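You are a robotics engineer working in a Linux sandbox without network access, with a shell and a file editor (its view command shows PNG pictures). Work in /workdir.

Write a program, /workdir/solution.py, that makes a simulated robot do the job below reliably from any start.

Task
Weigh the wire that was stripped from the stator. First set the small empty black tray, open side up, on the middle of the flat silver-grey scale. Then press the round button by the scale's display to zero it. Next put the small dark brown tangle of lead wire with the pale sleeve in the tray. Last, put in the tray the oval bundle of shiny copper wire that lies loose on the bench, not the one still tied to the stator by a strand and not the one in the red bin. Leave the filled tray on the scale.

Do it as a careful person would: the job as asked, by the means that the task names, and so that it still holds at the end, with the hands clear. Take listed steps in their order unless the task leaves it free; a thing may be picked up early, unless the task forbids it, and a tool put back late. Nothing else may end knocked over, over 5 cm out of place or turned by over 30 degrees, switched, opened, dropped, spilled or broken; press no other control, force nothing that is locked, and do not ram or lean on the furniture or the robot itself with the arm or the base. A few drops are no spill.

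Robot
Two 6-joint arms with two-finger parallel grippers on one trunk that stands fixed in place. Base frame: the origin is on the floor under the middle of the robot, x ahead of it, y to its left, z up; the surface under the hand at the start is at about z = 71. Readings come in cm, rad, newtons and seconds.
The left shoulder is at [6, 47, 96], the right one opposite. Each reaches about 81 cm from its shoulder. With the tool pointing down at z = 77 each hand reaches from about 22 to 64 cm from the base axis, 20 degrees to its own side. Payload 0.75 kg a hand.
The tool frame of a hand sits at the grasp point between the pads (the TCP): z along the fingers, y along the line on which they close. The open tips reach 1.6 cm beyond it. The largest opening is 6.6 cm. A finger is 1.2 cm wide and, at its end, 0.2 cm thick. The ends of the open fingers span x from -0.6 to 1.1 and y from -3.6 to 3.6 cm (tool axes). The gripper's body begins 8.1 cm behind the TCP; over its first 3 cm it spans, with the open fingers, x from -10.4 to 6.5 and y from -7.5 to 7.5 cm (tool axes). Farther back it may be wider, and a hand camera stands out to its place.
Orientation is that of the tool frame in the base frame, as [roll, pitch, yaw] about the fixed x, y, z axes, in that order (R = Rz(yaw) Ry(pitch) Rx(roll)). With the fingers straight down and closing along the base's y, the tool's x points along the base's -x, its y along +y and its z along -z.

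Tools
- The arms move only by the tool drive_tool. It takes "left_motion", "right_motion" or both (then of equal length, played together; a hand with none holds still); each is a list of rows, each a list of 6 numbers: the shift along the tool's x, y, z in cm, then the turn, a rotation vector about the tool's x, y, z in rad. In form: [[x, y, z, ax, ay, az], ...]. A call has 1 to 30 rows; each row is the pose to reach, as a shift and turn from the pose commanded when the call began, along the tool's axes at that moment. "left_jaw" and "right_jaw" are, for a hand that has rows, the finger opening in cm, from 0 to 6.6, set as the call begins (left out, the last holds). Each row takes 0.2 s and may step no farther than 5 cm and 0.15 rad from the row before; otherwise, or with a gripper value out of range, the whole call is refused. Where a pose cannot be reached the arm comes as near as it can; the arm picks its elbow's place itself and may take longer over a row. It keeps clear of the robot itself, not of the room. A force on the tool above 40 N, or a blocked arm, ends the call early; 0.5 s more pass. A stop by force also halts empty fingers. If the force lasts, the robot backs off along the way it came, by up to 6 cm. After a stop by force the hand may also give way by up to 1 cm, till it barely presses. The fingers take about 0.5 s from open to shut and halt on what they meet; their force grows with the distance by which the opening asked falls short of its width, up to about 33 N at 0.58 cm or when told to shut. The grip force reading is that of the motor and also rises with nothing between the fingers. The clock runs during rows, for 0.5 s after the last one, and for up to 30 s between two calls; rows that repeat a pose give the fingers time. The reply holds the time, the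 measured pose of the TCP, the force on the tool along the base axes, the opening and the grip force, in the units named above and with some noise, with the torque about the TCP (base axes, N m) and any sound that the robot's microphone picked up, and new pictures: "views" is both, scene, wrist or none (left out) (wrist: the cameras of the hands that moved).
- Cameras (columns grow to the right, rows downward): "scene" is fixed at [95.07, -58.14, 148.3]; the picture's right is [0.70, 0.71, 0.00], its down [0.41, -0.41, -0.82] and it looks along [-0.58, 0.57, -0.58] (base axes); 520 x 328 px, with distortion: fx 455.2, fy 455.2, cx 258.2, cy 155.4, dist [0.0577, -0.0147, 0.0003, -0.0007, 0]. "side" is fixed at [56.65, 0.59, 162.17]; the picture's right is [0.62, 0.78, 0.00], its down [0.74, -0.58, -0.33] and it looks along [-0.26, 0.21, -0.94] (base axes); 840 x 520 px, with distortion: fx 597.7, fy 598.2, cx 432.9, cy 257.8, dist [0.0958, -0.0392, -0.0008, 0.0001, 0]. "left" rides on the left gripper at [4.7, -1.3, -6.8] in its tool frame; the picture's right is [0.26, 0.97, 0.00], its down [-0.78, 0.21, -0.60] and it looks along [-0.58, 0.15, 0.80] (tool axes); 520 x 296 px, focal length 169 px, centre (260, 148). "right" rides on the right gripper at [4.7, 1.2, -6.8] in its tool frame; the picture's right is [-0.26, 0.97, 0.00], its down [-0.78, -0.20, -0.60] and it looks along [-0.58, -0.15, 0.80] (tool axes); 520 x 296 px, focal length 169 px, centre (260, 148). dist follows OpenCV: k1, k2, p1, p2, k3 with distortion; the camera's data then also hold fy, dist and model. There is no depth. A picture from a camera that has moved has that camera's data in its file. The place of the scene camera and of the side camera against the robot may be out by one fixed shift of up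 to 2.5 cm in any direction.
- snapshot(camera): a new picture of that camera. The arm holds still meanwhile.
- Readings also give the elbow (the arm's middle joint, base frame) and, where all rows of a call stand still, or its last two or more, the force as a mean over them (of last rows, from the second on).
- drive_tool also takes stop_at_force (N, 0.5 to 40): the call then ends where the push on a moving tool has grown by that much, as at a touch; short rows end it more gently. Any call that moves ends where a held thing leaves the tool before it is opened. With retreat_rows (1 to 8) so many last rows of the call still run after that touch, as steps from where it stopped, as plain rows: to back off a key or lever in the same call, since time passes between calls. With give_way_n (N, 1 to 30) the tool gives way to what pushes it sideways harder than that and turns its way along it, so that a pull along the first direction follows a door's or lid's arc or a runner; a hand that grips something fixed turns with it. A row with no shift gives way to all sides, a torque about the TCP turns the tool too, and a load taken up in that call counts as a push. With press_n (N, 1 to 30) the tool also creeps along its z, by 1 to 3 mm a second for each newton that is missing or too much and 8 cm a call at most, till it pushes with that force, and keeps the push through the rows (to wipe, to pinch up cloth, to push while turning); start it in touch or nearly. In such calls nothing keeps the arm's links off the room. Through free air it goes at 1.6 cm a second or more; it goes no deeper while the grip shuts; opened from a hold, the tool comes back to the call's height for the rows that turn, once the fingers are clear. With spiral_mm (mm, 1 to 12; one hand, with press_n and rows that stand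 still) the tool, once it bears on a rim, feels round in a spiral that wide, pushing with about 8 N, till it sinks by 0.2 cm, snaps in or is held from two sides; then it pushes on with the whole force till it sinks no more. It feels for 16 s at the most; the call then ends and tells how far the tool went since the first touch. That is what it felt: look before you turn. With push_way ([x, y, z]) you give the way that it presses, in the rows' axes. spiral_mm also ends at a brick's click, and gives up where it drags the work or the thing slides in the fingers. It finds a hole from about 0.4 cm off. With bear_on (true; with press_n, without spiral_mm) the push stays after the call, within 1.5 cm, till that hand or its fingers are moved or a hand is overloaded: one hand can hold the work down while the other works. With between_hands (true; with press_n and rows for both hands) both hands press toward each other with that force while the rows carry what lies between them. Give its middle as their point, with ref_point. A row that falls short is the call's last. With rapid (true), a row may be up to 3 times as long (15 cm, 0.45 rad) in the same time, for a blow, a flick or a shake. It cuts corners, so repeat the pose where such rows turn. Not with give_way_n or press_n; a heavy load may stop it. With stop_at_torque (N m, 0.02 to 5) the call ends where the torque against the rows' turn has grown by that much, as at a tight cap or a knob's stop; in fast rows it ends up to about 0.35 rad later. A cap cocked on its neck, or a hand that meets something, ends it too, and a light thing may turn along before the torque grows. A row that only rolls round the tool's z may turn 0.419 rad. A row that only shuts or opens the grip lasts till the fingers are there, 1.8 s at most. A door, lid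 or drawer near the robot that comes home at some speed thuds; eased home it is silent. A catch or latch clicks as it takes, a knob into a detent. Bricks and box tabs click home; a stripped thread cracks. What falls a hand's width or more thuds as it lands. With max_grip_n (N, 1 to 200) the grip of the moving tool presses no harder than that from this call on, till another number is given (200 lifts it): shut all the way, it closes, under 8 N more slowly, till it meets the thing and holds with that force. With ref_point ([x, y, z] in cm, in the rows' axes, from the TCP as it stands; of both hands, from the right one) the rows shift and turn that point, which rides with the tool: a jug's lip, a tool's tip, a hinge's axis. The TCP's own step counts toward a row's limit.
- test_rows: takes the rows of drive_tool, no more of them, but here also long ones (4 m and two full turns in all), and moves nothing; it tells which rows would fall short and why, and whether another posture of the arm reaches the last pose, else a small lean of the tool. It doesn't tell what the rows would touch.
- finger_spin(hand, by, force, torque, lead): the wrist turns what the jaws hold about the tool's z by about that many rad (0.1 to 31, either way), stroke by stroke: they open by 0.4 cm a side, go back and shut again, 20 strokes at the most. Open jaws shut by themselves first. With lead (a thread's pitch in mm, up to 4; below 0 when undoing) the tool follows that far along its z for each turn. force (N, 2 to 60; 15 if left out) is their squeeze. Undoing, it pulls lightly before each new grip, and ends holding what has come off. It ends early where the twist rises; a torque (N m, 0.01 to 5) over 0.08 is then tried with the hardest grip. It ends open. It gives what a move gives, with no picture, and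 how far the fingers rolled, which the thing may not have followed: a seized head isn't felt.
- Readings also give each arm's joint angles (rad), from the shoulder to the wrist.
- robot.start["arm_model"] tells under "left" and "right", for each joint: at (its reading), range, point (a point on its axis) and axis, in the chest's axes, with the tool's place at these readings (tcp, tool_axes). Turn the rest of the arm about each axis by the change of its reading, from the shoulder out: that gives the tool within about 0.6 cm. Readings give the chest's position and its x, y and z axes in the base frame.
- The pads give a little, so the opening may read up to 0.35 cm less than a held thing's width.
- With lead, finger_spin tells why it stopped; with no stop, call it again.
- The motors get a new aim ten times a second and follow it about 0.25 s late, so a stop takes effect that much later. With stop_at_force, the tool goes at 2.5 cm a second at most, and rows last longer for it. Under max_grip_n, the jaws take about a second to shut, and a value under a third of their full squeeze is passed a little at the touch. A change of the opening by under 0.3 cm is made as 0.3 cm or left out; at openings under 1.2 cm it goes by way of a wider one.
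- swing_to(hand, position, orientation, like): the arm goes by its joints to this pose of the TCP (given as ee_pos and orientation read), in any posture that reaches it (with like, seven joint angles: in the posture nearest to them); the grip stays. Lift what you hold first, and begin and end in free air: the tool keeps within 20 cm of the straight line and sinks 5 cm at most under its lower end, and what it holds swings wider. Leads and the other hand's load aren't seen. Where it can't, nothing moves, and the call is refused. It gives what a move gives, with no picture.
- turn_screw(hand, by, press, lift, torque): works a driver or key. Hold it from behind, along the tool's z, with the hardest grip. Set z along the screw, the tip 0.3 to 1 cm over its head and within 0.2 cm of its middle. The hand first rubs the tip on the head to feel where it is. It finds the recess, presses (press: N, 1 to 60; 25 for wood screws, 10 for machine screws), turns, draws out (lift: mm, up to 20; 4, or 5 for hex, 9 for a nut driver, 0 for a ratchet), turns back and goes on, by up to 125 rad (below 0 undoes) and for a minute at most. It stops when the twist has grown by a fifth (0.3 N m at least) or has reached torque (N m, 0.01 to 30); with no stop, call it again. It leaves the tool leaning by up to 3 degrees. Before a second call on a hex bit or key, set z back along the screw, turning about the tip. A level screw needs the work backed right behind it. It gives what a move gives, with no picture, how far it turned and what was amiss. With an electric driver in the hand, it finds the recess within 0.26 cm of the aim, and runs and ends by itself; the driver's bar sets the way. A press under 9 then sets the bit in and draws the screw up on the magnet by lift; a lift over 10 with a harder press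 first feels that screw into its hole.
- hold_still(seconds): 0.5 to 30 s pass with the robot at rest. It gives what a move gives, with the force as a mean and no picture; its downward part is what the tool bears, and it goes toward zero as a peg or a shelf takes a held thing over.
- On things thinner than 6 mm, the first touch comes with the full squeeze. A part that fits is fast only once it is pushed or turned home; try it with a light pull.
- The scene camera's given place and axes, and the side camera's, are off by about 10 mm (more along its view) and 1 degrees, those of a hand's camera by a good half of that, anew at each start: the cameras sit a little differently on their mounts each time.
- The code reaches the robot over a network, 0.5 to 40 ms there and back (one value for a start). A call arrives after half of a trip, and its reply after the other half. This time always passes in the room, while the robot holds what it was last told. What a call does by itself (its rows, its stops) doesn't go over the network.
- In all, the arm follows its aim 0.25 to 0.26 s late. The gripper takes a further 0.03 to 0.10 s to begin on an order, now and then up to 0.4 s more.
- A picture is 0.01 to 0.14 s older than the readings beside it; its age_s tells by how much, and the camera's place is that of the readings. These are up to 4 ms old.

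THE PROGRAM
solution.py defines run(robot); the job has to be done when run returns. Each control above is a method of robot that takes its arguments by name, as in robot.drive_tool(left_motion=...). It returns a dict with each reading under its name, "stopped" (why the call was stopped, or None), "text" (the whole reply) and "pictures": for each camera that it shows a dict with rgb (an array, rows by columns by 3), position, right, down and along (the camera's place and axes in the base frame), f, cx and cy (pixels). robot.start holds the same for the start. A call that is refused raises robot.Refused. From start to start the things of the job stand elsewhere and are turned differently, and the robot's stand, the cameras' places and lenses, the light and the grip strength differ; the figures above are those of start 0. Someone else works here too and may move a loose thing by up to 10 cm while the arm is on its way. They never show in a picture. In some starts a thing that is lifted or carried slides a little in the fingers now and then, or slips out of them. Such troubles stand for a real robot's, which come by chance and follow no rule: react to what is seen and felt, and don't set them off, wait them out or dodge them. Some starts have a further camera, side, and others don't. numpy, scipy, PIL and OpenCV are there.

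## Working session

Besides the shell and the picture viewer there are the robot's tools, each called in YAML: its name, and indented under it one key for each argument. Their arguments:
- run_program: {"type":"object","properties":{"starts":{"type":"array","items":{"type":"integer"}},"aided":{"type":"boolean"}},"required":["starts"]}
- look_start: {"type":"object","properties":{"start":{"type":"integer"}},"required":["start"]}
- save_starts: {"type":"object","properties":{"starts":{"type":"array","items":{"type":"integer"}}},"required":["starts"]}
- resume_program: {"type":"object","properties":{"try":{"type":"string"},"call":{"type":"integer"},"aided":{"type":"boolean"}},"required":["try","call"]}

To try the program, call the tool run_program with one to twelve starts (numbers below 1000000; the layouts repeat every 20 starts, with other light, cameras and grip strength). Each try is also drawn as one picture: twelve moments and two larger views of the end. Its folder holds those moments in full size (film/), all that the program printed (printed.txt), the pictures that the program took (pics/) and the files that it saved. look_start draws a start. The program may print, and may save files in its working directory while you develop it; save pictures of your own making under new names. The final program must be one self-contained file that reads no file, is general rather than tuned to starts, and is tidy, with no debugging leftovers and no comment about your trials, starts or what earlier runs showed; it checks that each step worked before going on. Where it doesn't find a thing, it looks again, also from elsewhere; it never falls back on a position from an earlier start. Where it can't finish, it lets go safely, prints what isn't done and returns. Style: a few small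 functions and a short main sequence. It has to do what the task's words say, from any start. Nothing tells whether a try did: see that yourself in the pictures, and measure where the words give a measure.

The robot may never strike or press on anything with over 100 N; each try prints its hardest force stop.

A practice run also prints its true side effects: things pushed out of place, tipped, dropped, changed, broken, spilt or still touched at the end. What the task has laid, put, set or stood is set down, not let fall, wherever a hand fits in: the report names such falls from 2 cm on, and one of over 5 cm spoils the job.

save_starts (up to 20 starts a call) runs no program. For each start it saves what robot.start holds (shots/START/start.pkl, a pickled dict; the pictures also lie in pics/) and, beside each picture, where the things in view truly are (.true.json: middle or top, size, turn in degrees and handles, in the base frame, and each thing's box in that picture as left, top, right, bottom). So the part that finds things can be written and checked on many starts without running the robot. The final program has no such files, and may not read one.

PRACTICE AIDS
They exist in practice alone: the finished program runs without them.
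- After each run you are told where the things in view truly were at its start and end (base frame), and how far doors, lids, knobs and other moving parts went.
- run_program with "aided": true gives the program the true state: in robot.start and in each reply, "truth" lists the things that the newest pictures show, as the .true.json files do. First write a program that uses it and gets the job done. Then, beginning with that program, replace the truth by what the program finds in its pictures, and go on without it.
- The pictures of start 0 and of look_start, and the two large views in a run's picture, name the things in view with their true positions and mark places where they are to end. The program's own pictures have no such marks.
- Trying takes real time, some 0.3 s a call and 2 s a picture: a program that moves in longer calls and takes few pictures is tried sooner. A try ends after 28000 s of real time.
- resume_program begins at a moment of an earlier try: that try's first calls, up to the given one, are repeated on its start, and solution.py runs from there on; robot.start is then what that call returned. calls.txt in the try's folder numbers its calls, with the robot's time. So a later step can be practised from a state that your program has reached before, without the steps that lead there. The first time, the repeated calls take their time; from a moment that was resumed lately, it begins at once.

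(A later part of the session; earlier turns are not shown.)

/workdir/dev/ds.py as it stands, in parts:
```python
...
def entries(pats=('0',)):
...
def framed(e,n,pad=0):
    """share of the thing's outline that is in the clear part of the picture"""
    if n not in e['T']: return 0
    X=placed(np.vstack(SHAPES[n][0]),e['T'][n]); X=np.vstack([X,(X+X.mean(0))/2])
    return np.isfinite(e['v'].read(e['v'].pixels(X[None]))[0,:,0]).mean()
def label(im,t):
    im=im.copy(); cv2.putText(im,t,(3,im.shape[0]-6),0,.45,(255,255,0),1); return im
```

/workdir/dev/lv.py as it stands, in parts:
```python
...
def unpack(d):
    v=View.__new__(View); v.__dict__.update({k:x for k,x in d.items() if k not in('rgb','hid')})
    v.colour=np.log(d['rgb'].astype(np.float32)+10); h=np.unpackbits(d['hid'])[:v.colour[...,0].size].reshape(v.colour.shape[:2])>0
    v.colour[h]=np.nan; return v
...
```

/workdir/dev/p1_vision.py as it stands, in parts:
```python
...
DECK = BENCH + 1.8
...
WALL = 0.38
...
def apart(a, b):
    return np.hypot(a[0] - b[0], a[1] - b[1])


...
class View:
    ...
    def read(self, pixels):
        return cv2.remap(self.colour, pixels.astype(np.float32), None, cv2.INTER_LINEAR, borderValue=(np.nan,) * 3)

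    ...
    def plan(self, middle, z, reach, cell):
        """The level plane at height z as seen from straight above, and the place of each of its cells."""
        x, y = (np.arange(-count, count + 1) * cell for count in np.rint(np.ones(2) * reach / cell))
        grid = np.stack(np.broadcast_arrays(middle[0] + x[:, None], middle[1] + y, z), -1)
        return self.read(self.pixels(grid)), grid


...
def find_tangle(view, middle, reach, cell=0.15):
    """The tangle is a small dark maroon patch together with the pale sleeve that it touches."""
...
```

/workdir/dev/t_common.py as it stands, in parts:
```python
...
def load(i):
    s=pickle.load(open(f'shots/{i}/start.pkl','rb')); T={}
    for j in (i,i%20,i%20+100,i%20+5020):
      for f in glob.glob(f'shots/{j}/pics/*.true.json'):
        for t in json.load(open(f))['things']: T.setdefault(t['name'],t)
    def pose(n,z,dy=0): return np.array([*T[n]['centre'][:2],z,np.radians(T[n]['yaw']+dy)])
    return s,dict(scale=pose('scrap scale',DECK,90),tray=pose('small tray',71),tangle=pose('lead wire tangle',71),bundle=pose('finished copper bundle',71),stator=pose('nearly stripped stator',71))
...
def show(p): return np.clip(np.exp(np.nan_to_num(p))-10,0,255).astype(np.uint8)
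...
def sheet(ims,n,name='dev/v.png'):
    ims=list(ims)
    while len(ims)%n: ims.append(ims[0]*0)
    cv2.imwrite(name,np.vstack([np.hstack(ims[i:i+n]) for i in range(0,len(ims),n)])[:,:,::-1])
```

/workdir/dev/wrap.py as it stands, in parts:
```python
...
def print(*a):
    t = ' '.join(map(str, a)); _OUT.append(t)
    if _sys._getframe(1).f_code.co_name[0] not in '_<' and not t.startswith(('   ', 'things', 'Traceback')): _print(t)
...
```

```bash
cd /workdir; cat dev/p3_task.py; cat dev/wrap.py
```

```text
# ---------------------------------------------------------------- planning

def box(half_x, half_y, height, middle=(0, 0, 0)):
    return lattice((-half_x, half_x), (-half_y, half_y), (0, height)) + middle


def ovoid(half_x, half_y, height):
    ring = np.array([(half_x * np.cos(a), half_y * np.sin(a), 0) for a in np.arange(12) * np.pi / 6])
    return np.vstack([0.5 * ring, ring + UP * height / 2, 0.5 * ring + UP * height])


SHAPES = {  # each thing's convex parts, and the room to leave round them
    "bench": ([box(200, 200, -9)], 0.3),
    "plinth": ([box(18, 62, 13)], 3.0),
    "scale": ([box(11, 8.5, -1.8)], 1.0),
    "tray": ([box(WALL / 2, TRAY[1], TRAY[2], (side * (TRAY[0] - WALL / 2), 0, 0)) for side in (1, -1)]
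             + [box(TRAY[0], WALL / 2, TRAY[2], (0, side * (TRAY[1] - WALL / 2), 0)) for side in (1, -1)], 1.2),
    "stator": ([np.vstack([box(9.1, 3.8, 8, 4 * UP), box(5.3, 5.6, 16.1)])], 3.0),
    "tangle": ([ovoid(2.4, 1.2, 2.3)], 1.2),
    "bundle": ([ovoid(5.05, 2.5, 4.6)], 1.2)}
OPENING = {"tray": 3.6, "tangle": 5.0, "bundle": OPEN}
WIDTH = {"tray": WALL, "tangle": 2.4, "bundle": 5.0}
HOVER = {"tray": (1.5, 0, -17), "tangle": (0, 0, -9), "bundle": (0.5, 0, -9)}  # where to look from, in the grip's axes
FIND = {"tray": find_tray, "tangle": find_tangle, "bundle": find_bundle}


def offset(pose, step):
    """A tool pose shifted along its own axes."""
    return pose[0] + pose[1] @ step, pose[1]


def raised(pose, height):
    return pose[0] + UP * height, pose[1]


def along_with(pose, old, new):
    """Where a tool pose goes when the thing that it holds goes from old to new."""
    rotation = turn(UP * (new[3] - old[3]))
    return rotation @ (pose[0] - old[:3]) + new[:3], rotation @ pose[1]


def within(point, pose, half_x, half_y):
    local = (point[:3] - pose[:3]) @ turn(UP * pose[3])
    return abs(local[0]) < half_x and abs(local[1]) < half_y


def turned(angle, period=np.pi):
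    """The angle's distance from the nearest multiple of the period."""
    return (angle + period / 2) % period - period / 2


def hand_shape(gap, held=()):
    return np.vstack([BODY, *finger_shapes(gap), *held])


def cargo(name, thing, pick):
    """Points round a thing, in the frame of the tool that takes it."""
    return (placed(np.vstack(SHAPES[name][0]), thing) - pick[0]) @ pick[1]


def effort(hand, pose):
    position, rotation = hand.pose()
    return apart(position, pose[0]) / 50 + np.linalg.norm(turn_between(rotation, pose[1])) / 4


def grips(name, thing):
    """Ways to take a thing, as (cost, tool pose): the tray by the middle of a wall, wire across its length."""
    if name == "tray":
        holds = [(spot, yaw + flip, 0, 0) for flip in (0, np.pi) for side in (1, -1) for spot, yaw in
                 (((0, side * (TRAY[1] - WALL / 2), 2), 0), ((side * (TRAY[0] - WALL / 2), 0, 2), np.pi / 2))]
    else:
        holds = [((0, 0, WIDTH[name] / 2), flip, askew, roll)
                 for flip, askew, roll in lattice((0, np.pi), (-0.3, 0, 0.3), (-0.4, -0.2, 0, 0.2, 0.4))]
    for (spot, yaw, askew, roll), pitch in itertools.product(holds, (-0.25, 0, 0.25, 0.5, 0.75)):
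        rotation, middle = pointing(thing[3] + yaw + askew, pitch, roll), placed(spot, thing)
        gap = {"tray": 0.9, "tangle": 0.3, "bundle": 0.9}[name]
        ends = thing[2] + gap + abs(rotation[2, :2]) @ [0.5, OPENING[name] / 2 - 0.5]
        tip = middle + rotation[:, 2] * (ends - middle[2]) / rotation[2, 2]
        yield (pitch / 0.5) ** 2 + (roll / 0.25) ** 2 + (askew / 0.25) ** 2, (tip - rotation @ TIP, rotation)


def spots(name, things):
    """Places to set a thing down, as (cost, pose): the tangle goes to a corner, so that the bundle fits beside it."""
    if name == "tray":
        pan = placed(PAN, things["scale"])
        return [(0.3 * (k % 2 == 0), np.array([*pan, things["scale"][3] + k * np.pi / 2])) for k in range(4)]
    places = lattice((-3.6, 3.6), (-2.8, 2.8)) if name == "tangle" else lattice((-2, -1, 0, 1, 2), (-1.3, 0, 1.3))
    return [(0, np.array([*placed((x, y, WALL), things["tray"]), things["tray"][3] + k * np.pi / 4]))
            for x, y in places for k in range(8)]


class Bench:
    """The hands, the fixed cameras and what is known of the things."""

    def __init__(self, robot):
        self.robot, self.hands = robot, [Hand(robot, side) for side in ("left", "right")]
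        self.cameras = {}  # a calibrated view for each fixed camera
        self.things = {"bench": np.array([0, 0, BENCH, 0]), "plinth": np.array([0, 0, BENCH, 0])}

    def ranked(self, options, shape, ignore=None, extra=0.0):
        """Those options (cost, hand, poses) that the arm reaches, best first. It costs to bring the shape near things."""
        solids = [(ConvexHull(placed(part, pose)).equations, SHAPES[name][1] + extra)
                  for name, pose in self.things.items() if name != ignore for part in SHAPES[name][0]]
        costed = []
        for cost, hand, poses in options:
            points = np.vstack([shape @ rotation.T + position for position, rotation in poses])
            for planes, room in solids:
                clear = (points @ planes[:, :3].T + planes[:, 3]).max(axis=1).min()
                cost += 2 * max(room - clear, 0) ** 2 + 20 * max(-clear, 0)
            costed.append((cost, hand, poses))
        for cost, hand, poses in sorted(costed, key=lambda option: option[0]):
            if all(hand.solve(pose)[1] for pose in poses):
                yield cost, hand, poses

    def best(self, options, shape):
        """The hand and the poses of the best option. The less the hand has to go and turn, the better."""
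        for _, hand, poses in self.ranked([(cost + effort(hand, poses[0]), hand, poses) for cost, hand, poses in options], shape):
            return hand, poses
        raise Failed("a place is out of reach")

    def plan(self, name):
        """The hand, the grip and the pose for letting go that suit each other best."""
        thing, best = self.things[name], (np.inf,)
        picks = [(cost + effort(hand, pick), hand, [pick, offset(pick, HOVER[name])])
                 for cost, pick in grips(name, thing) for hand in self.hands]
        for cost, hand, (pick, _) in itertools.islice(self.ranked(picks, hand_shape(OPENING[name]), name), 60):
            if cost >= best[0]:
                break
            places = [(cost + extra, along_with(pick, thing, spot)) for extra, spot in spots(name, self.things)]
            places = [(total, hand, [place, raised(place, 5)]) for total, place in places]
            shape = hand_shape(WIDTH[name] + 1.2, () if name == "tray" else cargo(name, thing, pick))
            for total, _, (place, _) in itertools.islice(self.ranked(places, shape, name), 1):
                best = min(best, (total, hand, pick, place), key=lambda option: option[0])
        if best[0] == np.inf:
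            raise Failed(f"the {name} is out of reach")
        return best[1:]

    def travel(self, hand, goal, held=()):
        """Go to a pose by the lowest way that is clear."""
        sideways = np.cross(UP, goal[0] - hand.pose()[0])
        sideways /= np.linalg.norm(sideways) + 1e-6
        bows = [side * sideways + up * UP for side in (0, -5, 5, -10, 10) for up in (0, 2, 5, 9, 14, 20)]
        options = [(np.linalg.norm(bow * [0.15, 0.15, 0.4]), hand, hand.line(goal, bow)) for bow in bows]
        ways = self.ranked(options, hand_shape(hand.reading("finger_gap"), held), extra=0.4)
        hand.follow(next(ways, options[0])[2])

    def park(self, *hands):
        for hand in hands:
            home = np.array([hand.shoulder[0] + 27, 0.95 * hand.shoulder[1], BENCH + 31]) + hand.shift
            if np.linalg.norm(hand.pose()[0] - home) > 4:
                self.travel(hand, (home, pointing(0)))

    def look_from(self, hand, pose):
        """Bring a hand to a pose, with the other one out of its way, and take a picture."""
        self.park(*(other for other in self.hands if other is not hand))
        self.travel(hand, pose)
        if hand.reading("finger_gap") < OPEN - 0.5:
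            hand.grip(OPEN)
        return hand.look()

    def look_at(self, point, hands=None):
        """A hand and its picture of the place round a point."""
        axes = [(4 * pitch, pointing(yaw, pitch)) for yaw, pitch in lattice(np.arange(12) * np.pi / 6, (0, 0.25, 0.5))]
        hand, (pose,) = self.best([(cost, hand, [offset((point[:3], rotation), (7, 0, -23))])
                                   for cost, rotation in axes for hand in hands or self.hands], hand_shape(OPEN))
        return hand, self.look_from(hand, pose)

    def picture(self, camera):
        view = View(self.robot.snapshot(camera=camera)["pictures"][camera])
        if camera in self.cameras:
            view.eye, view.axes = self.cameras[camera].eye, self.cameras[camera].axes
        return view

    def support(self, name, place):
        """The height of what a thing at this place lies on."""
        if name != "tray" and "tray" in self.things and within(place, self.things["tray"], *TRAY[:2]):
            return self.things["tray"][2] + WALL
        return DECK if within(place, self.things["scale"], 11, 8.5) else BENCH

    def find(self, name, view, middle, reach):
        height = self.support(name, middle) if np.max(reach) < 20 else BENCH
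        pose = FIND[name](view, np.array([*middle[:2], height]), reach)
        if pose is not None and self.support(name, pose) != height:
            pose = FIND[name](view, np.array([*pose[:2], self.support(name, pose)]), 4)
        return pose

    def sightings(self, name):
        """Where a thing may be: as it was last seen, as the fixed cameras see it now, then as the hands do."""
        last = self.things.get(name)
        yield last
        self.things.pop(name, None)
        self.park(*self.hands)
        for camera in self.cameras:
            yield self.find(name, self.picture(camera), *ZONE)
        middles = lattice((33, 49), np.arange(-30, 60, 20), [BENCH])
        for middle in sorted(middles, key=lambda middle: apart(middle, self.things["scale"] if last is None else last)):
            self.things.pop(name, None)
            yield self.find(name, self.look_at(middle)[1], middle, 18)


# ---------------------------------------------------------------- the job

def survey(bench):
    """Find the scale, calibrate every camera against it and find the other things."""
    for hand in bench.hands:
        hand.camera_known = hand.calibrate_camera()
    bench.park(*bench.hands)
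    views = {camera: bench.picture(camera) for camera in ("scene", "side") if camera in bench.robot.start["pictures"]}
    for view in views.values():
        scale = find_scale(view, (45, 5), 25, np.arange(0, 360, 5))
        if scale is not None:
            break
    else:
        raise Failed("the scale wasn't found")
    bench.things["scale"] = scale
    for camera, view in views.items():
        view = registered(view, scale, [2, 2, 2, 0.015, 0.015, 0.05])
        if view:
            bench.cameras[camera] = view
    for hand in bench.hands[::-1]:
        if not hand.camera_known:
            hand.calibrate_camera()
        _, view = bench.look_at(scale, [hand])
        true_view = registered(view, scale, [2, 2, 2, 0.06, 0.06, 0.05])
        if true_view is None:
            raise Failed("the scale wasn't found")
        hand.calibrate(view, true_view)
    bench.things["plinth"][:2] = bench.hands[0].shift[:2]
    for name in FIND:
        for view in bench.cameras.values():
            pose = bench.find(name, view, *ZONE)
            if pose is not None:
                bench.things[name] = pose
                break
    bench.things["stator"] = np.array([*placed((-12.7, 22.6, -1.8), scale), scale[3] + np.radians(-53)])
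    bench.look_at(bench.things["stator"][:3] + 12 * UP)


def approach(bench, name):
    """Hover over a thing till it is seen where it was expected. Returns the plan for it."""
    for pose in bench.sightings(name):
        for _ in range(4):
            if pose is None:
                break
            expected = bench.things[name] = pose
            hand, pick, place = bench.plan(name)
            pose = bench.find(name, bench.look_from(hand, offset(pick, HOVER[name])), expected, 10)
            if pose is not None:
                pose[3] = expected[3] + turned(pose[3] - expected[3])
                if apart(pose, expected) < 2 and abs(pose[3] - expected[3]) < 0.4:
                    bench.things[name] = pose
                    return hand, along_with(pick, expected, pose), place
    raise Failed(f"the {name} wasn't found")


def set_down(bench, hand, pose, height, held):
    above = raised(pose, height - pose[0][2])
    bench.travel(hand, above, held)
    hand.move(above, within=0.3)
    hand.look()
    hand.touch(raised(pose, -0.1))


def carry(bench, name):
    """Take a thing and set it down at its place. If that is hindered, it goes back to where it lay."""
    hand, pick, place = approach(bench, name)
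    thing = bench.things[name]
    held, height = cargo(name, thing, pick), pick[0][2] - thing[2] + DECK + (2.2 if name == "tray" else 4.7)
    hand.grip(OPENING[name])
    hand.move(offset(pick, (0, 0, -5)), within=0.4)
    try:
        hand.touch(pick)
        hand.grip(0)
        if not 0.3 * WIDTH[name] < hand.reading("finger_gap") < WIDTH[name] + 1.5:
            raise Failed(f"the grip missed the {name}")
        del bench.things[name]
        try:
            hand.move(raised(pick, height - pick[0][2]))
            set_down(bench, hand, place, height, held)
        except Failed:
            if hand.reading("finger_gap") > 0.3 * WIDTH[name]:
                set_down(bench, hand, pick, height, held)
            raise
    finally:
        position, rotation = hand.pose()
        rotation = rotation @ pick[1].T
        x, y, _ = rotation @ (thing[:3] - pick[0]) + position
        bench.things[name] = np.array([x, y, bench.support(name, np.array([x, y, 0])), thing[3] + np.arctan2(rotation[1, 0], rotation[0, 0])])
        hand.grip(max(hand.reading("finger_gap") + 1.2, 2))
        hand.move(raised(hand.pose(), 7), within=2)


def settled(bench, name):
    """Whether the tray stands on the middle of the scale, with this thing in it."""
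    pan = placed(PAN, bench.things["scale"])
    _, view = bench.look_at(pan)
    tray = bench.find("tray", view, pan, 10)
    if tray is not None:
        bench.things["tray"] = tray
    if name == "tray":
        return tray is not None and apart(tray, pan) < 1.5 and abs(turned(tray[3] - bench.things["scale"][3], np.pi / 2)) < 0.2
    pose = bench.find(name, view, bench.things["tray"], 6)
    if pose is not None:
        bench.things[name] = pose
    return within(bench.things[name], bench.things["tray"], *TRAY[:2])


def put(bench, name):
    for _ in range(4):
        try:
            carry(bench, name)
        except Failed as trouble:
            print(trouble)
        if settled(bench, name):
            return
    raise Failed(f"the {name} didn't get to its place")


def tare(bench):
    scale = bench.things["scale"]
    button = placed(BUTTON, scale)
    axes = [((pitch / 0.25) ** 2 + yaw ** 2, pointing(scale[3] + yaw, pitch)) for yaw, pitch in lattice(np.arange(-3, 4) * 0.3, (0, 0.25, 0.5))]
    poses = [(cost, (button - rotation @ TIP, rotation)) for cost, rotation in axes]
    hand, (press, hover) = bench.best([(cost, hand, [pose, offset(pose, (0, 0, -8))]) for cost, pose in poses for hand in bench.hands], hand_shape(0))
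    view = bench.look_from(hand, hover)
    view.hide(placed(box(*TRAY) * [1.04, 1.04, 1.1], bench.things["tray"]))
    true_view = aligned(view, scale, [0.7, 0.7, 0.7, 0.02, 0.02, 0.02])
    if true_view:
        hand.calibrate(view, true_view)
    hand.grip(0)
    hand.move(raised(press, 2), within=0.25)
    hand.touch(raised(press, -0.9))
    hand.move(hover)
    hand.grip(OPEN)
    hand.look()


def run(robot):
    bench = Bench(robot)
    try:
        survey(bench)
        put(bench, "tray")
        tare(bench)
        put(bench, "tangle")
        put(bench, "bundle")
    except (Failed, robot.Refused) as trouble:
        print("Not done:", trouble)
    bench.park(*bench.hands)


# ---- development wrapper
import pickle as _pk, time as _tm, traceback as _tb, sys as _sys
np.set_printoptions(precision=2, suppress=True, linewidth=200)
_LOG = []; _B = []; _TR = {}; _OUT = []; _print = print
def print(*a):
    t = ' '.join(map(str, a)); _OUT.append(t)
    if _sys._getframe(1).f_code.co_name[0] not in '_<' and not t.startswith(('   ', 'things', 'Traceback')): _print(t)
def _pack(v):
    d = dict(v.__dict__); c = d.pop("colour"); d["hid"] = np.packbits(np.isnan(c[..., 0]))
    d["rgb"] = np.clip(np.rint(np.exp(np.nan_to_num(c)) - 10), 0, 255).astype(np.uint8); return d
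def _who(n=2):
    f = _sys._getframe(n); out = []
    while f and f.f_code.co_name not in ("run", "_run"):
        if not f.f_code.co_name.startswith(("_", "<")): out.append(f.f_code.co_name)
        f = f.f_back
    return "/".join(out[::-1])
class _Proxy:
    def __init__(s, r): s._r = r; s.start = r.start; s.Refused = r.Refused; s.n = 0; s.note(r.start)
    def note(s, rep):
        for t in rep.get("truth") or []:
            o = _TR.get(t["name"])
            if o and "centre" in t and (np.linalg.norm(np.subtract(o["centre"], t["centre"])) > 0.3) and t["name"] in ("small tray", "lead wire tangle", "finished copper bundle", "scrap scale", "nearly stripped stator"):
                print("   TRUTH", t["name"], t["centre"], t.get("yaw"), t.get("tilt"))
            _TR[t["name"]] = t
    def __getattr__(s, k):
        def call(**kw):
            rep = getattr(s._r, k)(**kw); s.n += 1; s.note(rep)
            if rep.get("stopped") or rep.get("heard"): print("   #%d" % s.n, "STOP", rep.get("stopped"), "HEARD", rep.get("heard"))
            _LOG.append(dict(kind="call", n=s.n, name=k, kw=kw, reply={a: b for a, b in rep.items() if a != "pictures"}))
            return rep
        return call
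def _wrap(cls, name, after):
    old = getattr(cls, name)
    def _new(self, *a, **k):
        r = old(self, *a, **k); after(self, r, *a, **k); return r
    setattr(cls, name, _new)
def _keep(tag, v, h=None):
    _LOG.append(dict(kind="view", tag=tag, who=_who(3), view=_pack(v), things=copy.deepcopy(_B[0].things), truth=dict(_TR), n=_B[0].robot.n,
                     hand=h and dict(pose=h.pose(), shift=h.shift, twist=h.twist, gap=float(h.reading("finger_gap")))))
def _ran(h, r, poses, touching=False):
    p, R = h.pose()
    print("#%d" % h.robot.n, "t%.0f" % h.reply["time_s"], h.side[0], _who(3), len(poses), "to", poses[-1][0], "err", p - poses[-1][0], "deg", np.degrees(turn_between(poses[-1][1], R)).round(1), "F", h.reading("force"), "gap", h.reading("finger_gap"))
_wrap(Hand, "follow", _ran)
_wrap(Hand, "look", lambda h, v: _keep(h.side, v, h))
_wrap(Hand, "grip", lambda h, r, g: print("#%d" % h.robot.n, "grip", round(float(g), 2), "->", h.reading("finger_gap"), h.reading("grasp_force")))
_wrap(Hand, "calibrate_camera", lambda h, r: print("camera", h.side, r, h.mount))
_wrap(Hand, "calibrate", lambda h, r, *a: print("calibrated", h.side, h.shift, np.degrees(turn_between(np.eye(3), h.twist))))
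_wrap(Bench, "picture", lambda b, v, c: _keep(c, v))
_wrap(Bench, "find", lambda b, r, n, *a: print("find", n, _who(3), None if r is None else np.r_[r[:3], np.degrees(r[3])]))
_wrap(Bench, "plan", lambda b, r, n: print("plan", n, r[0].side, "pick", r[1][0], "z", r[1][1][:, 2], "x", r[1][1][:, 0], "place", r[2][0], "z", r[2][1][:, 2], "x", r[2][1][:, 0]))
_wrap(Bench, "__init__", lambda b, r, *a: _B.append(b))
_run = run
def run(robot):
    _LOG.clear(); _OUT.clear(); _B.clear(); _TR.clear(); t0 = _tm.process_time()
    try: _run(_Proxy(robot))
    except Exception: print(_tb.format_exc()); _print("CRASH", _tb.format_exc()[-200:])
    finally:
        print("things", {k: np.r_[v[:3], np.degrees(v[3])] for k, v in _B[0].things.items() if v is not None}, "cpu", round(_tm.process_time() - t0, 1))
        open("out.txt", "w").write("\n".join(_OUT) + "\n")
        _pk.dump(_LOG, open("log.pkl", "wb"))
```

```bash
cd /workdir; cat dev/t_common.py; echo ------; cat dev/ds.py; echo -----; cat dev/f1.py; echo -----; cat dev/lv.py; echo ----; cat dev/ev.py; echo; cat dev/ov.py; nproc; free -g
```

```text
import sys,pickle,json,glob,time; sys.path.insert(0,'dev')
from p1_vision import *
np.set_printoptions(precision=2,suppress=True,linewidth=200)
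STARTS=list(range(20))+list(range(100,120))+list(range(5020,5040))
def load(i):
    s=pickle.load(open(f'shots/{i}/start.pkl','rb')); T={}
    for j in (i,i%20,i%20+100,i%20+5020):
      for f in glob.glob(f'shots/{j}/pics/*.true.json'):
        for t in json.load(open(f))['things']: T.setdefault(t['name'],t)
    def pose(n,z,dy=0): return np.array([*T[n]['centre'][:2],z,np.radians(T[n]['yaw']+dy)])
    return s,dict(scale=pose('scrap scale',DECK,90),tray=pose('small tray',71),tangle=pose('lead wire tangle',71),bundle=pose('finished copper bundle',71),stator=pose('nearly stripped stator',71))
def wrap(a,p=np.pi): return (a+p/2)%p-p/2
def registered(s,T,cam):
    v=View(s['pictures'][cam]); c,sh=snap(v,scale_edges(T['scale']),v.eye,[2,2,2,.015,.015,.015],(20,14,10,6,4,2,2))
    return v.moved(turn(c[3:]),v.eye,v.eye+c[:3]),sh
def registered(s,T,cam):
    v=View(s['pictures'][cam])
    p=find_scale(v,T['scale'],6,np.degrees(T['scale'][3])+np.arange(-9,10,3))
    if p is None: return None,0
    v=v.moved(turn(UP*(T['scale'][3]-p[3])),p[:3],T['scale'][:3])
    c,sh=snap(v,scale_edges(T['scale']),T['scale'][:3],[1,1,1.5,.015,.015,.05] if cam in('scene','side') else [1,1,1,.06,.06,.05],(8,6,4,2,2))
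    return v.moved(turn(c[3:]),T['scale'][:3],T['scale'][:3]+c[:3]),sh
def show(p): return np.clip(np.exp(np.nan_to_num(p))-10,0,255).astype(np.uint8)
def grey(a,k): return np.repeat(np.clip(128+np.nan_to_num(a)*k,0,255).astype(np.uint8)[...,None],3,2)
def sheet(ims,n,name='dev/v.png'):
    ims=list(ims)
    while len(ims)%n: ims.append(ims[0]*0)
    cv2.imwrite(name,np.vstack([np.hstack(ims[i:i+n]) for i in range(0,len(ims),n)])[:,:,::-1])
------
from ov import *
import os
NAMES=dict(tray='small tray',tangle='lead wire tangle',bundle='finished copper bundle',stator='nearly stripped stator',scale='scrap scale')
HALF=dict(tray=1.5,tangle=1.2,bundle=2.3,stator=8.1,scale=-.9)
def entries(pats=('0',)):
    for d in sorted(sum([glob.glob(f'runs/{a}*') for a in pats],[])):
        if int(d[5:8])<7 or not os.path.exists(d+'/log.pkl'): continue
        L=pickle.load(open(d+'/log.pkl','rb')); V=[e for e in L if e['kind']=='view']
        if not V or not V[-1]['truth']: continue
        sc=next((e['things']['scale'] for e in V if 'scale' in e['things']),None)
        if sc is None: continue
        ts=V[0]['truth']['scrap scale']['centre']; seen={}
        calls={e['n']:e for e in L if e['kind']=='call'}
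        for k,e in enumerate(V):
            e['run']=d[5:]; e['k']=k; e['T']={}; e['scale']=sc
            now={t['name'] for t in calls[e['n']]['reply'].get('truth',[])}
            for n,full in NAMES.items():
                t=e['truth'].get(full)
                cand=[x for x in calls[e['n']]['reply'].get('truth',[]) if x['name']==full and x['centre'][1]>-55]
                if cand: t=cand[0]
                if t and t['centre'][1]<-55: t=seen.get(n)
                if t:
                    seen[n]=t
                    p=placed(np.r_[np.subtract(t['centre'],ts)[:2],0],sc); e['T'][n]=np.array([p[0],p[1],t['centre'][2]-HALF[n],np.radians(t['yaw'])+sc[3]])
                    e['T'][n+'_tilt']=t.get('tilt',0)
            v=unpack(e['view'])
            if e['who']=='survey' and e['tag'] in('scene','side'):
                v=registered(v,sc,[2,2,2,.015,.015,.05])
                if v is None: print('unregistered',e['run'],e['tag']); continue
            e['v']=v
            yield e
def framed(e,n,pad=0):
    """share of the thing's outline that is in the clear part of the picture"""
    if n not in e['T']: return 0
    X=placed(np.vstack(SHAPES[n][0]),e['T'][n]); X=np.vstack([X,(X+X.mean(0))/2])
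    return np.isfinite(e['v'].read(e['v'].pixels(X[None]))[0,:,0]).mean()
def label(im,t):
    im=im.copy(); cv2.putText(im,t,(3,im.shape[0]-6),0,.45,(255,255,0),1); return im
-----
from ds import *
ims=[];N=0
for e in entries():
    if not e['hand'] or e['who'].startswith('survey') or 'tray' not in e['T']: continue
    if not(e['who'].endswith('settled/look_at/look_from') or ('approach/look_from' in e['who'] and apart(e['hand']['pose'][0],e['T']['tray'])<16 and e['hand']['pose'][0][2]>86)): continue
    if framed(e,'tray')<.5: continue
    T=e['T']['tray']; view=e['v']; middle=np.array([T[0]+1,T[1]-1,71 if T[2]<72.5 else DECK])
    wall, out = outline(TRAY[0] - 0.35, TRAY[1] - 0.35, 1, 1.5, UP * 1.5)
    tests = [(wall + 2.4 * out, wall, GREY * 2), (wall - 2.4 * out, wall, GREY * 2)]
    tray, score = search([view], tests, middle, 10, np.radians(np.arange(0, 180, 4)))
    change, share = snap(view, tray_edges(tray, view.eye), tray[:3] + UP * TRAY[2], [1, 1, 0.6, 0.03, 0.03, 0.1])
    p=tray - [change[0], change[1], 0, change[5]]; N+=1
    if score<.5 or share<.83 or apart(p,T)>1:
        print(e['run'],e['k'],round(score,2),round(share,2),p[:2]-T[:2],np.degrees(turned(p[3]-T[3])).round(),e['T']['tray_tilt'])
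        ims.append(label(cv2.resize(draw(view,e['view']['rgb'],dict(tray=p)),(520,296),interpolation=cv2.INTER_AREA)[:170,100:490],f"{e['run']} {e['k']}"))
print(N); sheet(ims[:24],4)
-----
import sys,pickle,glob; sys.path.insert(0,'dev')
from t_common import *
def unpack(d):
    v=View.__new__(View); v.__dict__.update({k:x for k,x in d.items() if k not in('rgb','hid')})
    v.colour=np.log(d['rgb'].astype(np.float32)+10); h=np.unpackbits(d['hid'])[:v.colour[...,0].size].reshape(v.colour.shape[:2])>0
    v.colour[h]=np.nan; return v
def log(r): return pickle.load(open(glob.glob(f'runs/{r}*/**/log.pkl',recursive=True)[0],'rb'))
def views(r): return [e for e in log(r) if e['kind']=='view']
if __name__=='__main__':
    V=views(sys.argv[1]); ims=[]
    sel=[int(a) for a in sys.argv[2:]] or range(len(V))
    for k in sel:
        e=V[k]; im=cv2.resize(e['view']['rgb'],(520,296)).copy()
        cv2.putText(im,f"{k} #{e['n']} {e['tag']} {e['who']}",(3,290),0,.5,(255,255,0),1); ims.append(im)
    sheet(ims,3)
----
import sys,glob,re
for d in sorted(sum([glob.glob(f'runs/{a}*') for a in sys.argv[1:]],[])):
    try: L=open(d+'/out.txt').read().split('\n')
    except OSError: continue
    out=[]
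    for l in L:
        if l.startswith('find') and l.endswith('None'): out.append(l.split()[1]+'@'+l.split()[2].split('/')[-1]+'=None')
        elif 'STOP' in l and 'None HEARD click' not in l: out.append(l.strip()[:60]+'..'+l[-14:])
        elif l.startswith('camera') and 'False' in l: out.append(l[:18])
        elif not re.match(r'#|find|plan|camera|calibrated|things|   |$|the (left|right) hand was|display|stator',l): out.append(l[:80])
    print(d[5:],'|',' ; '.join(out))

from lv import *
exec(open('dev/p2_motion.py').read()); exec(open('dev/p3_task.py').read())
def draw(v,rgb,th,z=2):
    im=cv2.resize(rgb,None,fx=z,fy=z,interpolation=cv2.INTER_CUBIC)
    def dots(X,c):
        X=X[(X-v.eye)@v.axes[2]>1]
        for u in (v.pixels(X)+.5)*z-.5:
            if abs(u).max()<5000: cv2.circle(im,tuple(np.rint(u).astype(int)),1,c,-1)
    if 'scale' in th: dots(scale_edges(th['scale'])[0],(0,255,0))
    if th.get('tray') is not None: dots(tray_edges(th['tray'],v.eye)[0],(0,255,255))
    for n in('tangle','bundle','stator'):
        if th.get(n) is not None: dots(placed(SHAPES[n][0][0],th[n]),(255,0,255))
    return im
if __name__=='__main__':
    V=views(sys.argv[1]); ims=[]
    for k in map(int,sys.argv[2:]):
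        e=V[k]; ims.append(cv2.resize(draw(unpack(e['view']),e['view']['rgb'],e['things']),(780,444),interpolation=cv2.INTER_AREA))
    sheet(ims,2)
2
               total        used        free      shared  buff/cache   available
Mem:               3           0           3           0           0           3
Swap:              0           0           0
```

View /workdir/start0/pics/000_side.png

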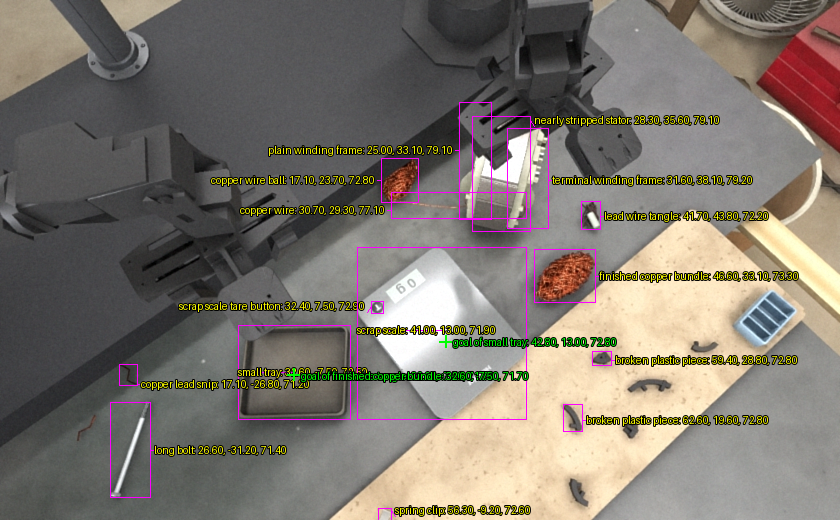

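View /workdir/start0/pics/000_scene.png

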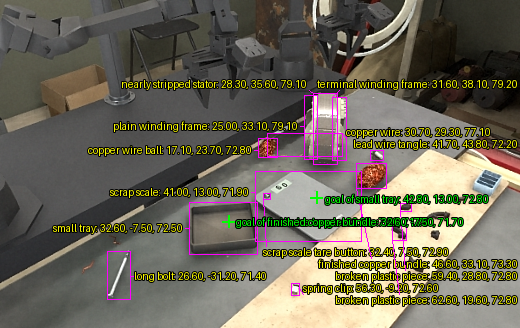

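```bash
cd /workdir; sed -i 's/^def registered(s,T,cam)/def reg_start(s,T,cam)/' dev/t_common.py; python - <<'E'
import sys; sys.path.insert(0,'dev')
from t_common import *
for i in range(20):
    s,T=load(i)
    print(i,'side' in s['pictures'],' '.join(f"{n} {T[n][0]:.0f},{T[n][1]:.0f},{np.degrees(T[n][3]):.0f}" for n in T))
E
time python dev/f1.py
```

```text
0 True scale 41,13,0 tray 33,-8,-128 tangle 42,44,-45 bundle 47,33,-91 stator 28,36,-53
1 True scale 46,8,0 tray 41,-14,169 tangle 52,50,-46 bundle 51,24,-91 stator 33,31,-53
2 True scale 41,3,0 tray 38,-21,-167 tangle 45,41,34 bundle 43,23,100 stator 28,26,-53
3 True scale 46,8,0 tray 39,-20,-83 tangle 50,38,148 bundle 48,26,-91 stator 33,31,-53
4 True scale 46,3,0 tray 44,-17,-91 tangle 47,36,149 bundle 50,22,92 stator 33,26,-53
5 True scale 46,8,0 tray 44,-21,19 tangle 51,38,74 bundle 49,24,96 stator 33,31,-53
6 True scale 41,13,0 tray 38,-10,109 tangle 45,43,35 bundle 44,29,119 stator 28,36,-53
7 True scale 41,3,0 tray 31,-17,82 tangle 46,34,126 bundle 46,20,0 stator 28,26,-53
8 True scale 41,8,0 tray 37,-14,-120 tangle 41,44,77 bundle 43,27,-76 stator 28,31,-53
9 True scale 46,8,0 tray 36,-14,156 tangle 43,45,-42 bundle 51,25,0 stator 33,31,-53
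10 True scale 41,-2,0 tray 38,-24,-120 tangle 44,36,-141 bundle 45,17,-88 stator 28,21,-53
11 True scale 41,8,0 tray 42,-13,-79 tangle 46,44,-147 bundle 45,26,-64 stator 28,31,-53
12 True scale 46,3,0 tray 45,-18,-128 tangle 46,31,-80 bundle 50,20,87 stator 33,26,-53
13 True scale 41,3,0 tray 37,-17,-87 tangle 42,36,-172 bundle 45,21,-69 stator 28,26,-53
14 True scale 41,8,0 tray 41,-19,103 tangle 45,44,-170 bundle 43,28,-89 stator 28,31,-53
15 True scale 46,8,0 tray 37,-16,-101 tangle 50,38,-92 bundle 51,25,0 stator 33,31,-53
16 True scale 41,3,0 tray 32,-19,112 tangle 45,28,103 bundle 46,20,0 stator 28,26,-53
17 True scale 41,3,0 tray 38,-24,-110 tangle 44,35,-67 bundle 46,20,0 stator 28,26,-53
18 True scale 41,3,0 tray 35,-23,-104 tangle 45,28,134 bundle 46,20,0 stator 28,26,-53
19 True scale 41,3,0 tray 31,-22,-164 tangle 41,41,-88 bundle 45,20,-71 stator 28,26,-53
008_start7 5 0.44 1.0 [ 0.34 -0.06] -1.0 0
008_start7 7 0.45 1.0 [ 0.34 -0.06] -2.0 0
008_start7 9 0.44 1.0 [ 0.38 -0.03] -1.0 0
008_start7 13 0.54 0.71 [0.09 1.71] -3.0 0
008_start7 14 0.47 1.0 [ 0.12 -0.04] -0.0 0
unregistered 009_start201 side
unregistered 009_start330 side
unregistered 010_start201 side
011_start223 15 0.82 1.0 [-1.04 -0.46] -1.0 0
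011_start244 5 0.44 0.96 [-0.11  0.03] -1.0 0
unregistered 011_start330 side
011_start372 9 0.48 0.77 [0.13 0.08] 2.0 8
011_start393 5 0.39 0.72 [-0.07  1.1 ] 3.0 0
011_start393 7 0.39 0.58 [0.06 1.22] 2.0 0
011_start393 9 0.4 0.62 [0.14 1.84] 2.0 0
011_start393 13 0.57 0.65 [-0.19  1.06] 0.0 0
011_start414 6 0.45 0.96 [-0.14 -0.11] 1.0 0
77
real	0m12.044s
user	0m11.967s
sys	0m0.194s
```

View /workdir/dev/v.png

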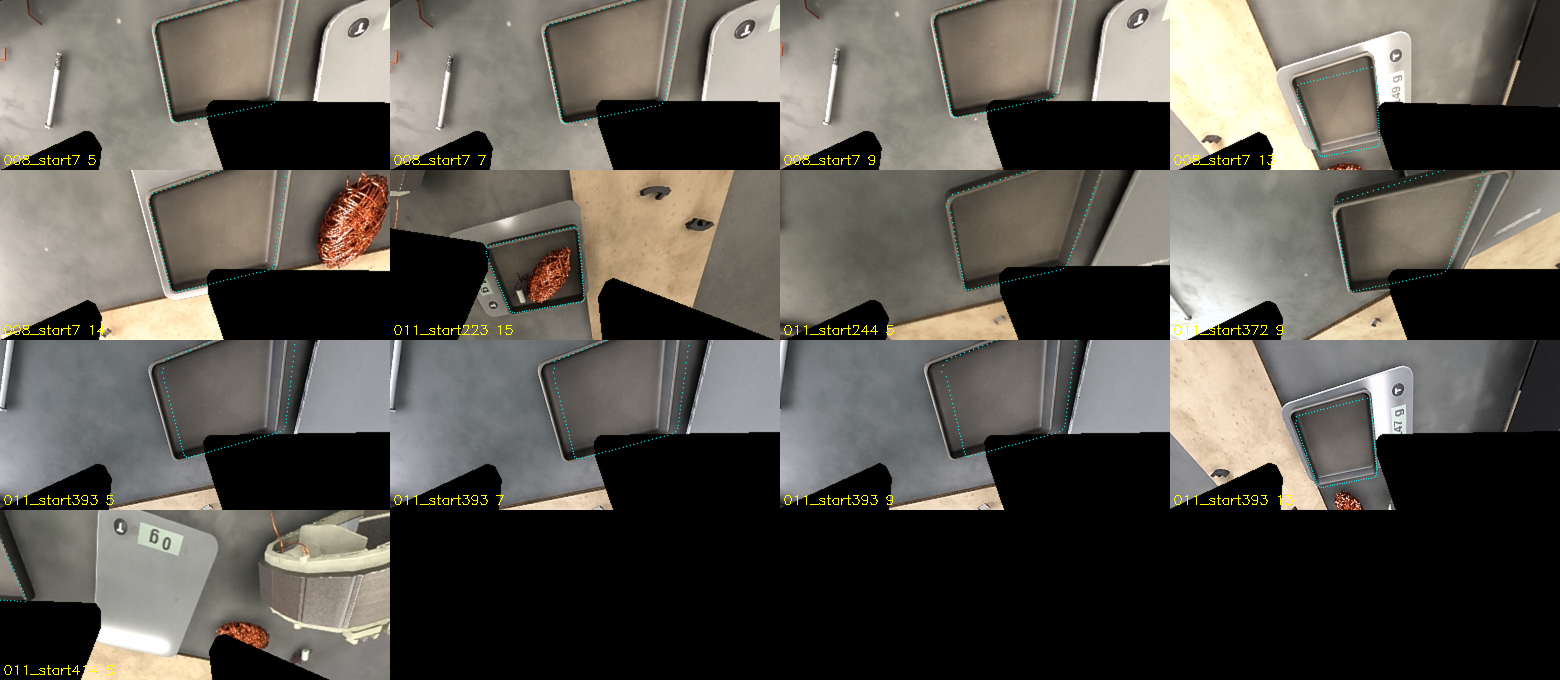

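```bash
cd /workdir; python - <<'E'
import glob,re
for d in sorted(glob.glob('runs/00[78]*')+glob.glob('runs/01*')):
    L=open(d+'/out.txt').read().split('\n')
    print(d, [(i,l.strip()[6:60]) for i,l in enumerate(L) if 'TRUTH' in l and ('bundle' not in l or '-7' not in l)][:12])
E
```

```text
Traceback (most recent call last):
  File "<stdin>", line 3, in <module>
FileNotFoundError: [Errno 2] No such file or directory: 'runs/007_start7/out.txt'
```

```bash
cd /workdir; cat > dev/cache.py <<'E'
from ds import *
import pickle
out=[]
for e in entries():
    v=e.pop('v'); e['cam']=(v.eye,v.axes); e.pop('truth'); e.pop('things')
    ok,buf=cv2.imencode('.png',e['view']['rgb']); e['view']['rgb']=buf; out.append(e)
pickle.dump(out,open('dev/cache.pkl','wb')); print(len(out))
E
python dev/cache.py; cat >> dev/ds.py <<'E'
def cached():
    for e in pickle.load(open('dev/cache.pkl','rb')):
        e['view']['rgb']=cv2.imdecode(e['view']['rgb'],1); v=unpack(e['view']); v.eye,v.axes=e['cam']; e['v']=v
        yield e
        e['v']=None; e['view']=None
def crop(e,p,r=7,cell=.07):
    return show(e['v'].plan(p,p[2]+1,r,cell)[0])[::-1,::-1]
E
cat > dev/f2.py <<'E'
from ds import *
ims=[];N=0;ok=0
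for e in cached():
    if 'tangle' not in e['T'] or framed(e,'tangle')<.95: continue
    T=e['T']['tangle']
    if e['hand'] and (apart(e['v'].eye,T)>22 or e['hand']['gap']<6): continue
    mid=np.array([T[0]+1,T[1]-1,71 if T[2]<72.5 else DECK+WALL])
    p=find_tangle(e['v'],mid,8) ; N+=1
    if p is None or apart(p,T)>1.2:
        print(e['run'],e['k'],e['tag'],e['who'],T[2].round(1),None if p is None else p[:2]-T[:2])
        ims.append(label(crop(e,T),f"{e['run'][9:]} {e['k']} {e['tag']} {'' if p is None else 'off'}"))
print(N,len(ims)); sheet(ims[:48],8)
E
time python dev/f2.py
```

```text
unregistered 009_start201 side
unregistered 009_start330 side
unregistered 010_start201 side
unregistered 011_start330 side
330
007_start7 18 left carry/look_at 73.2 None
008_start1 0 scene survey 71.0 None
008_start2 15 left put/settled/look_at/look_from 73.2 None
008_start7 21 left put/settled/look_at/look_from 73.2 None
008_start7 23 scene put/carry/approach/sightings 73.2 None
008_start7 26 left put/settled/look_at/look_from 73.2 [ 1.74 -9.87]
009_start244 0 scene survey 71.0 None
010_start201 12 left put/settled/look_at/look_from 73.2 None
010_start201 13 left put/carry/approach/look_from 73.2 [0.48 3.98]
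010_start201 15 left put/settled/look_at/look_from 73.2 None
011_start223 15 left put/settled/look_at/look_from 73.2 None
011_start244 0 scene survey 71.0 None
011_start244 10 left put/carry/approach/look_from 71.0 [ 1.2  -0.26]
011_start244 12 left put/settled/look_at/look_from 73.2 None
011_start244 13 left put/carry/approach/look_from 73.2 None
011_start244 15 left put/settled/look_at/look_from 73.2 None
011_start265 11 left put/carry/approach/look_from 71.0 [-1.07  1.03]
011_start265 16 left put/settled/look_at/look_from 73.2 None
011_start288 10 left put/carry/approach/look_from 71.0 [-1.19 -0.68]
011_start288 12 left put/settled/look_at/look_from 73.2 None
011_start288 15 left put/settled/look_at/look_from 73.2 None
011_start309 16 left put/settled/look_at/look_from 73.2 None
011_start330 12 left put/settled/look_at/look_from 73.2 None
011_start330 13 left put/carry/approach/look_from 73.2 None
011_start330 15 left put/settled/look_at/look_from 73.2 None
011_start351 15 left put/settled/look_at/look_from 73.2 None
011_start372 16 left put/settled/look_at/look_from 73.2 None
011_start372 18 scene put/carry/approach/sightings 73.2 None
011_start372 20 side put/carry/approach/sightings 73.2 None
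011_start393 0 scene survey 71.0 None
011_start393 1 side survey 71.0 None
011_start393 6 scene put/carry/approach/sightings 71.0 None
011_start393 8 side put/carry/approach/sightings 71.0 None
011_start393 16 scene put/carry/approach/sightings 71.0 None
011_start393 17 side put/carry/approach/sightings 71.0 None
011_start393 26 left put/settled/look_at/look_from 73.2 None
011_start393 28 scene put/carry/approach/sightings 73.2 None
011_start393 31 left put/settled/look_at/look_from 73.2 None
011_start414 12 left put/carry/approach/look_from 71.0 [-0.16  1.22]
011_start414 14 left put/settled/look_at/look_from 73.2 None
011_start414 16 left put/settled/look_at/look_from 73.2 None
011_start414 18 left put/settled/look_at/look_from 73.2 None
011_start414 23 left put/settled/look_at/look_from 73.2 None
108 43
real	0m4.175s
user	0m4.216s
sys	0m0.144s
```

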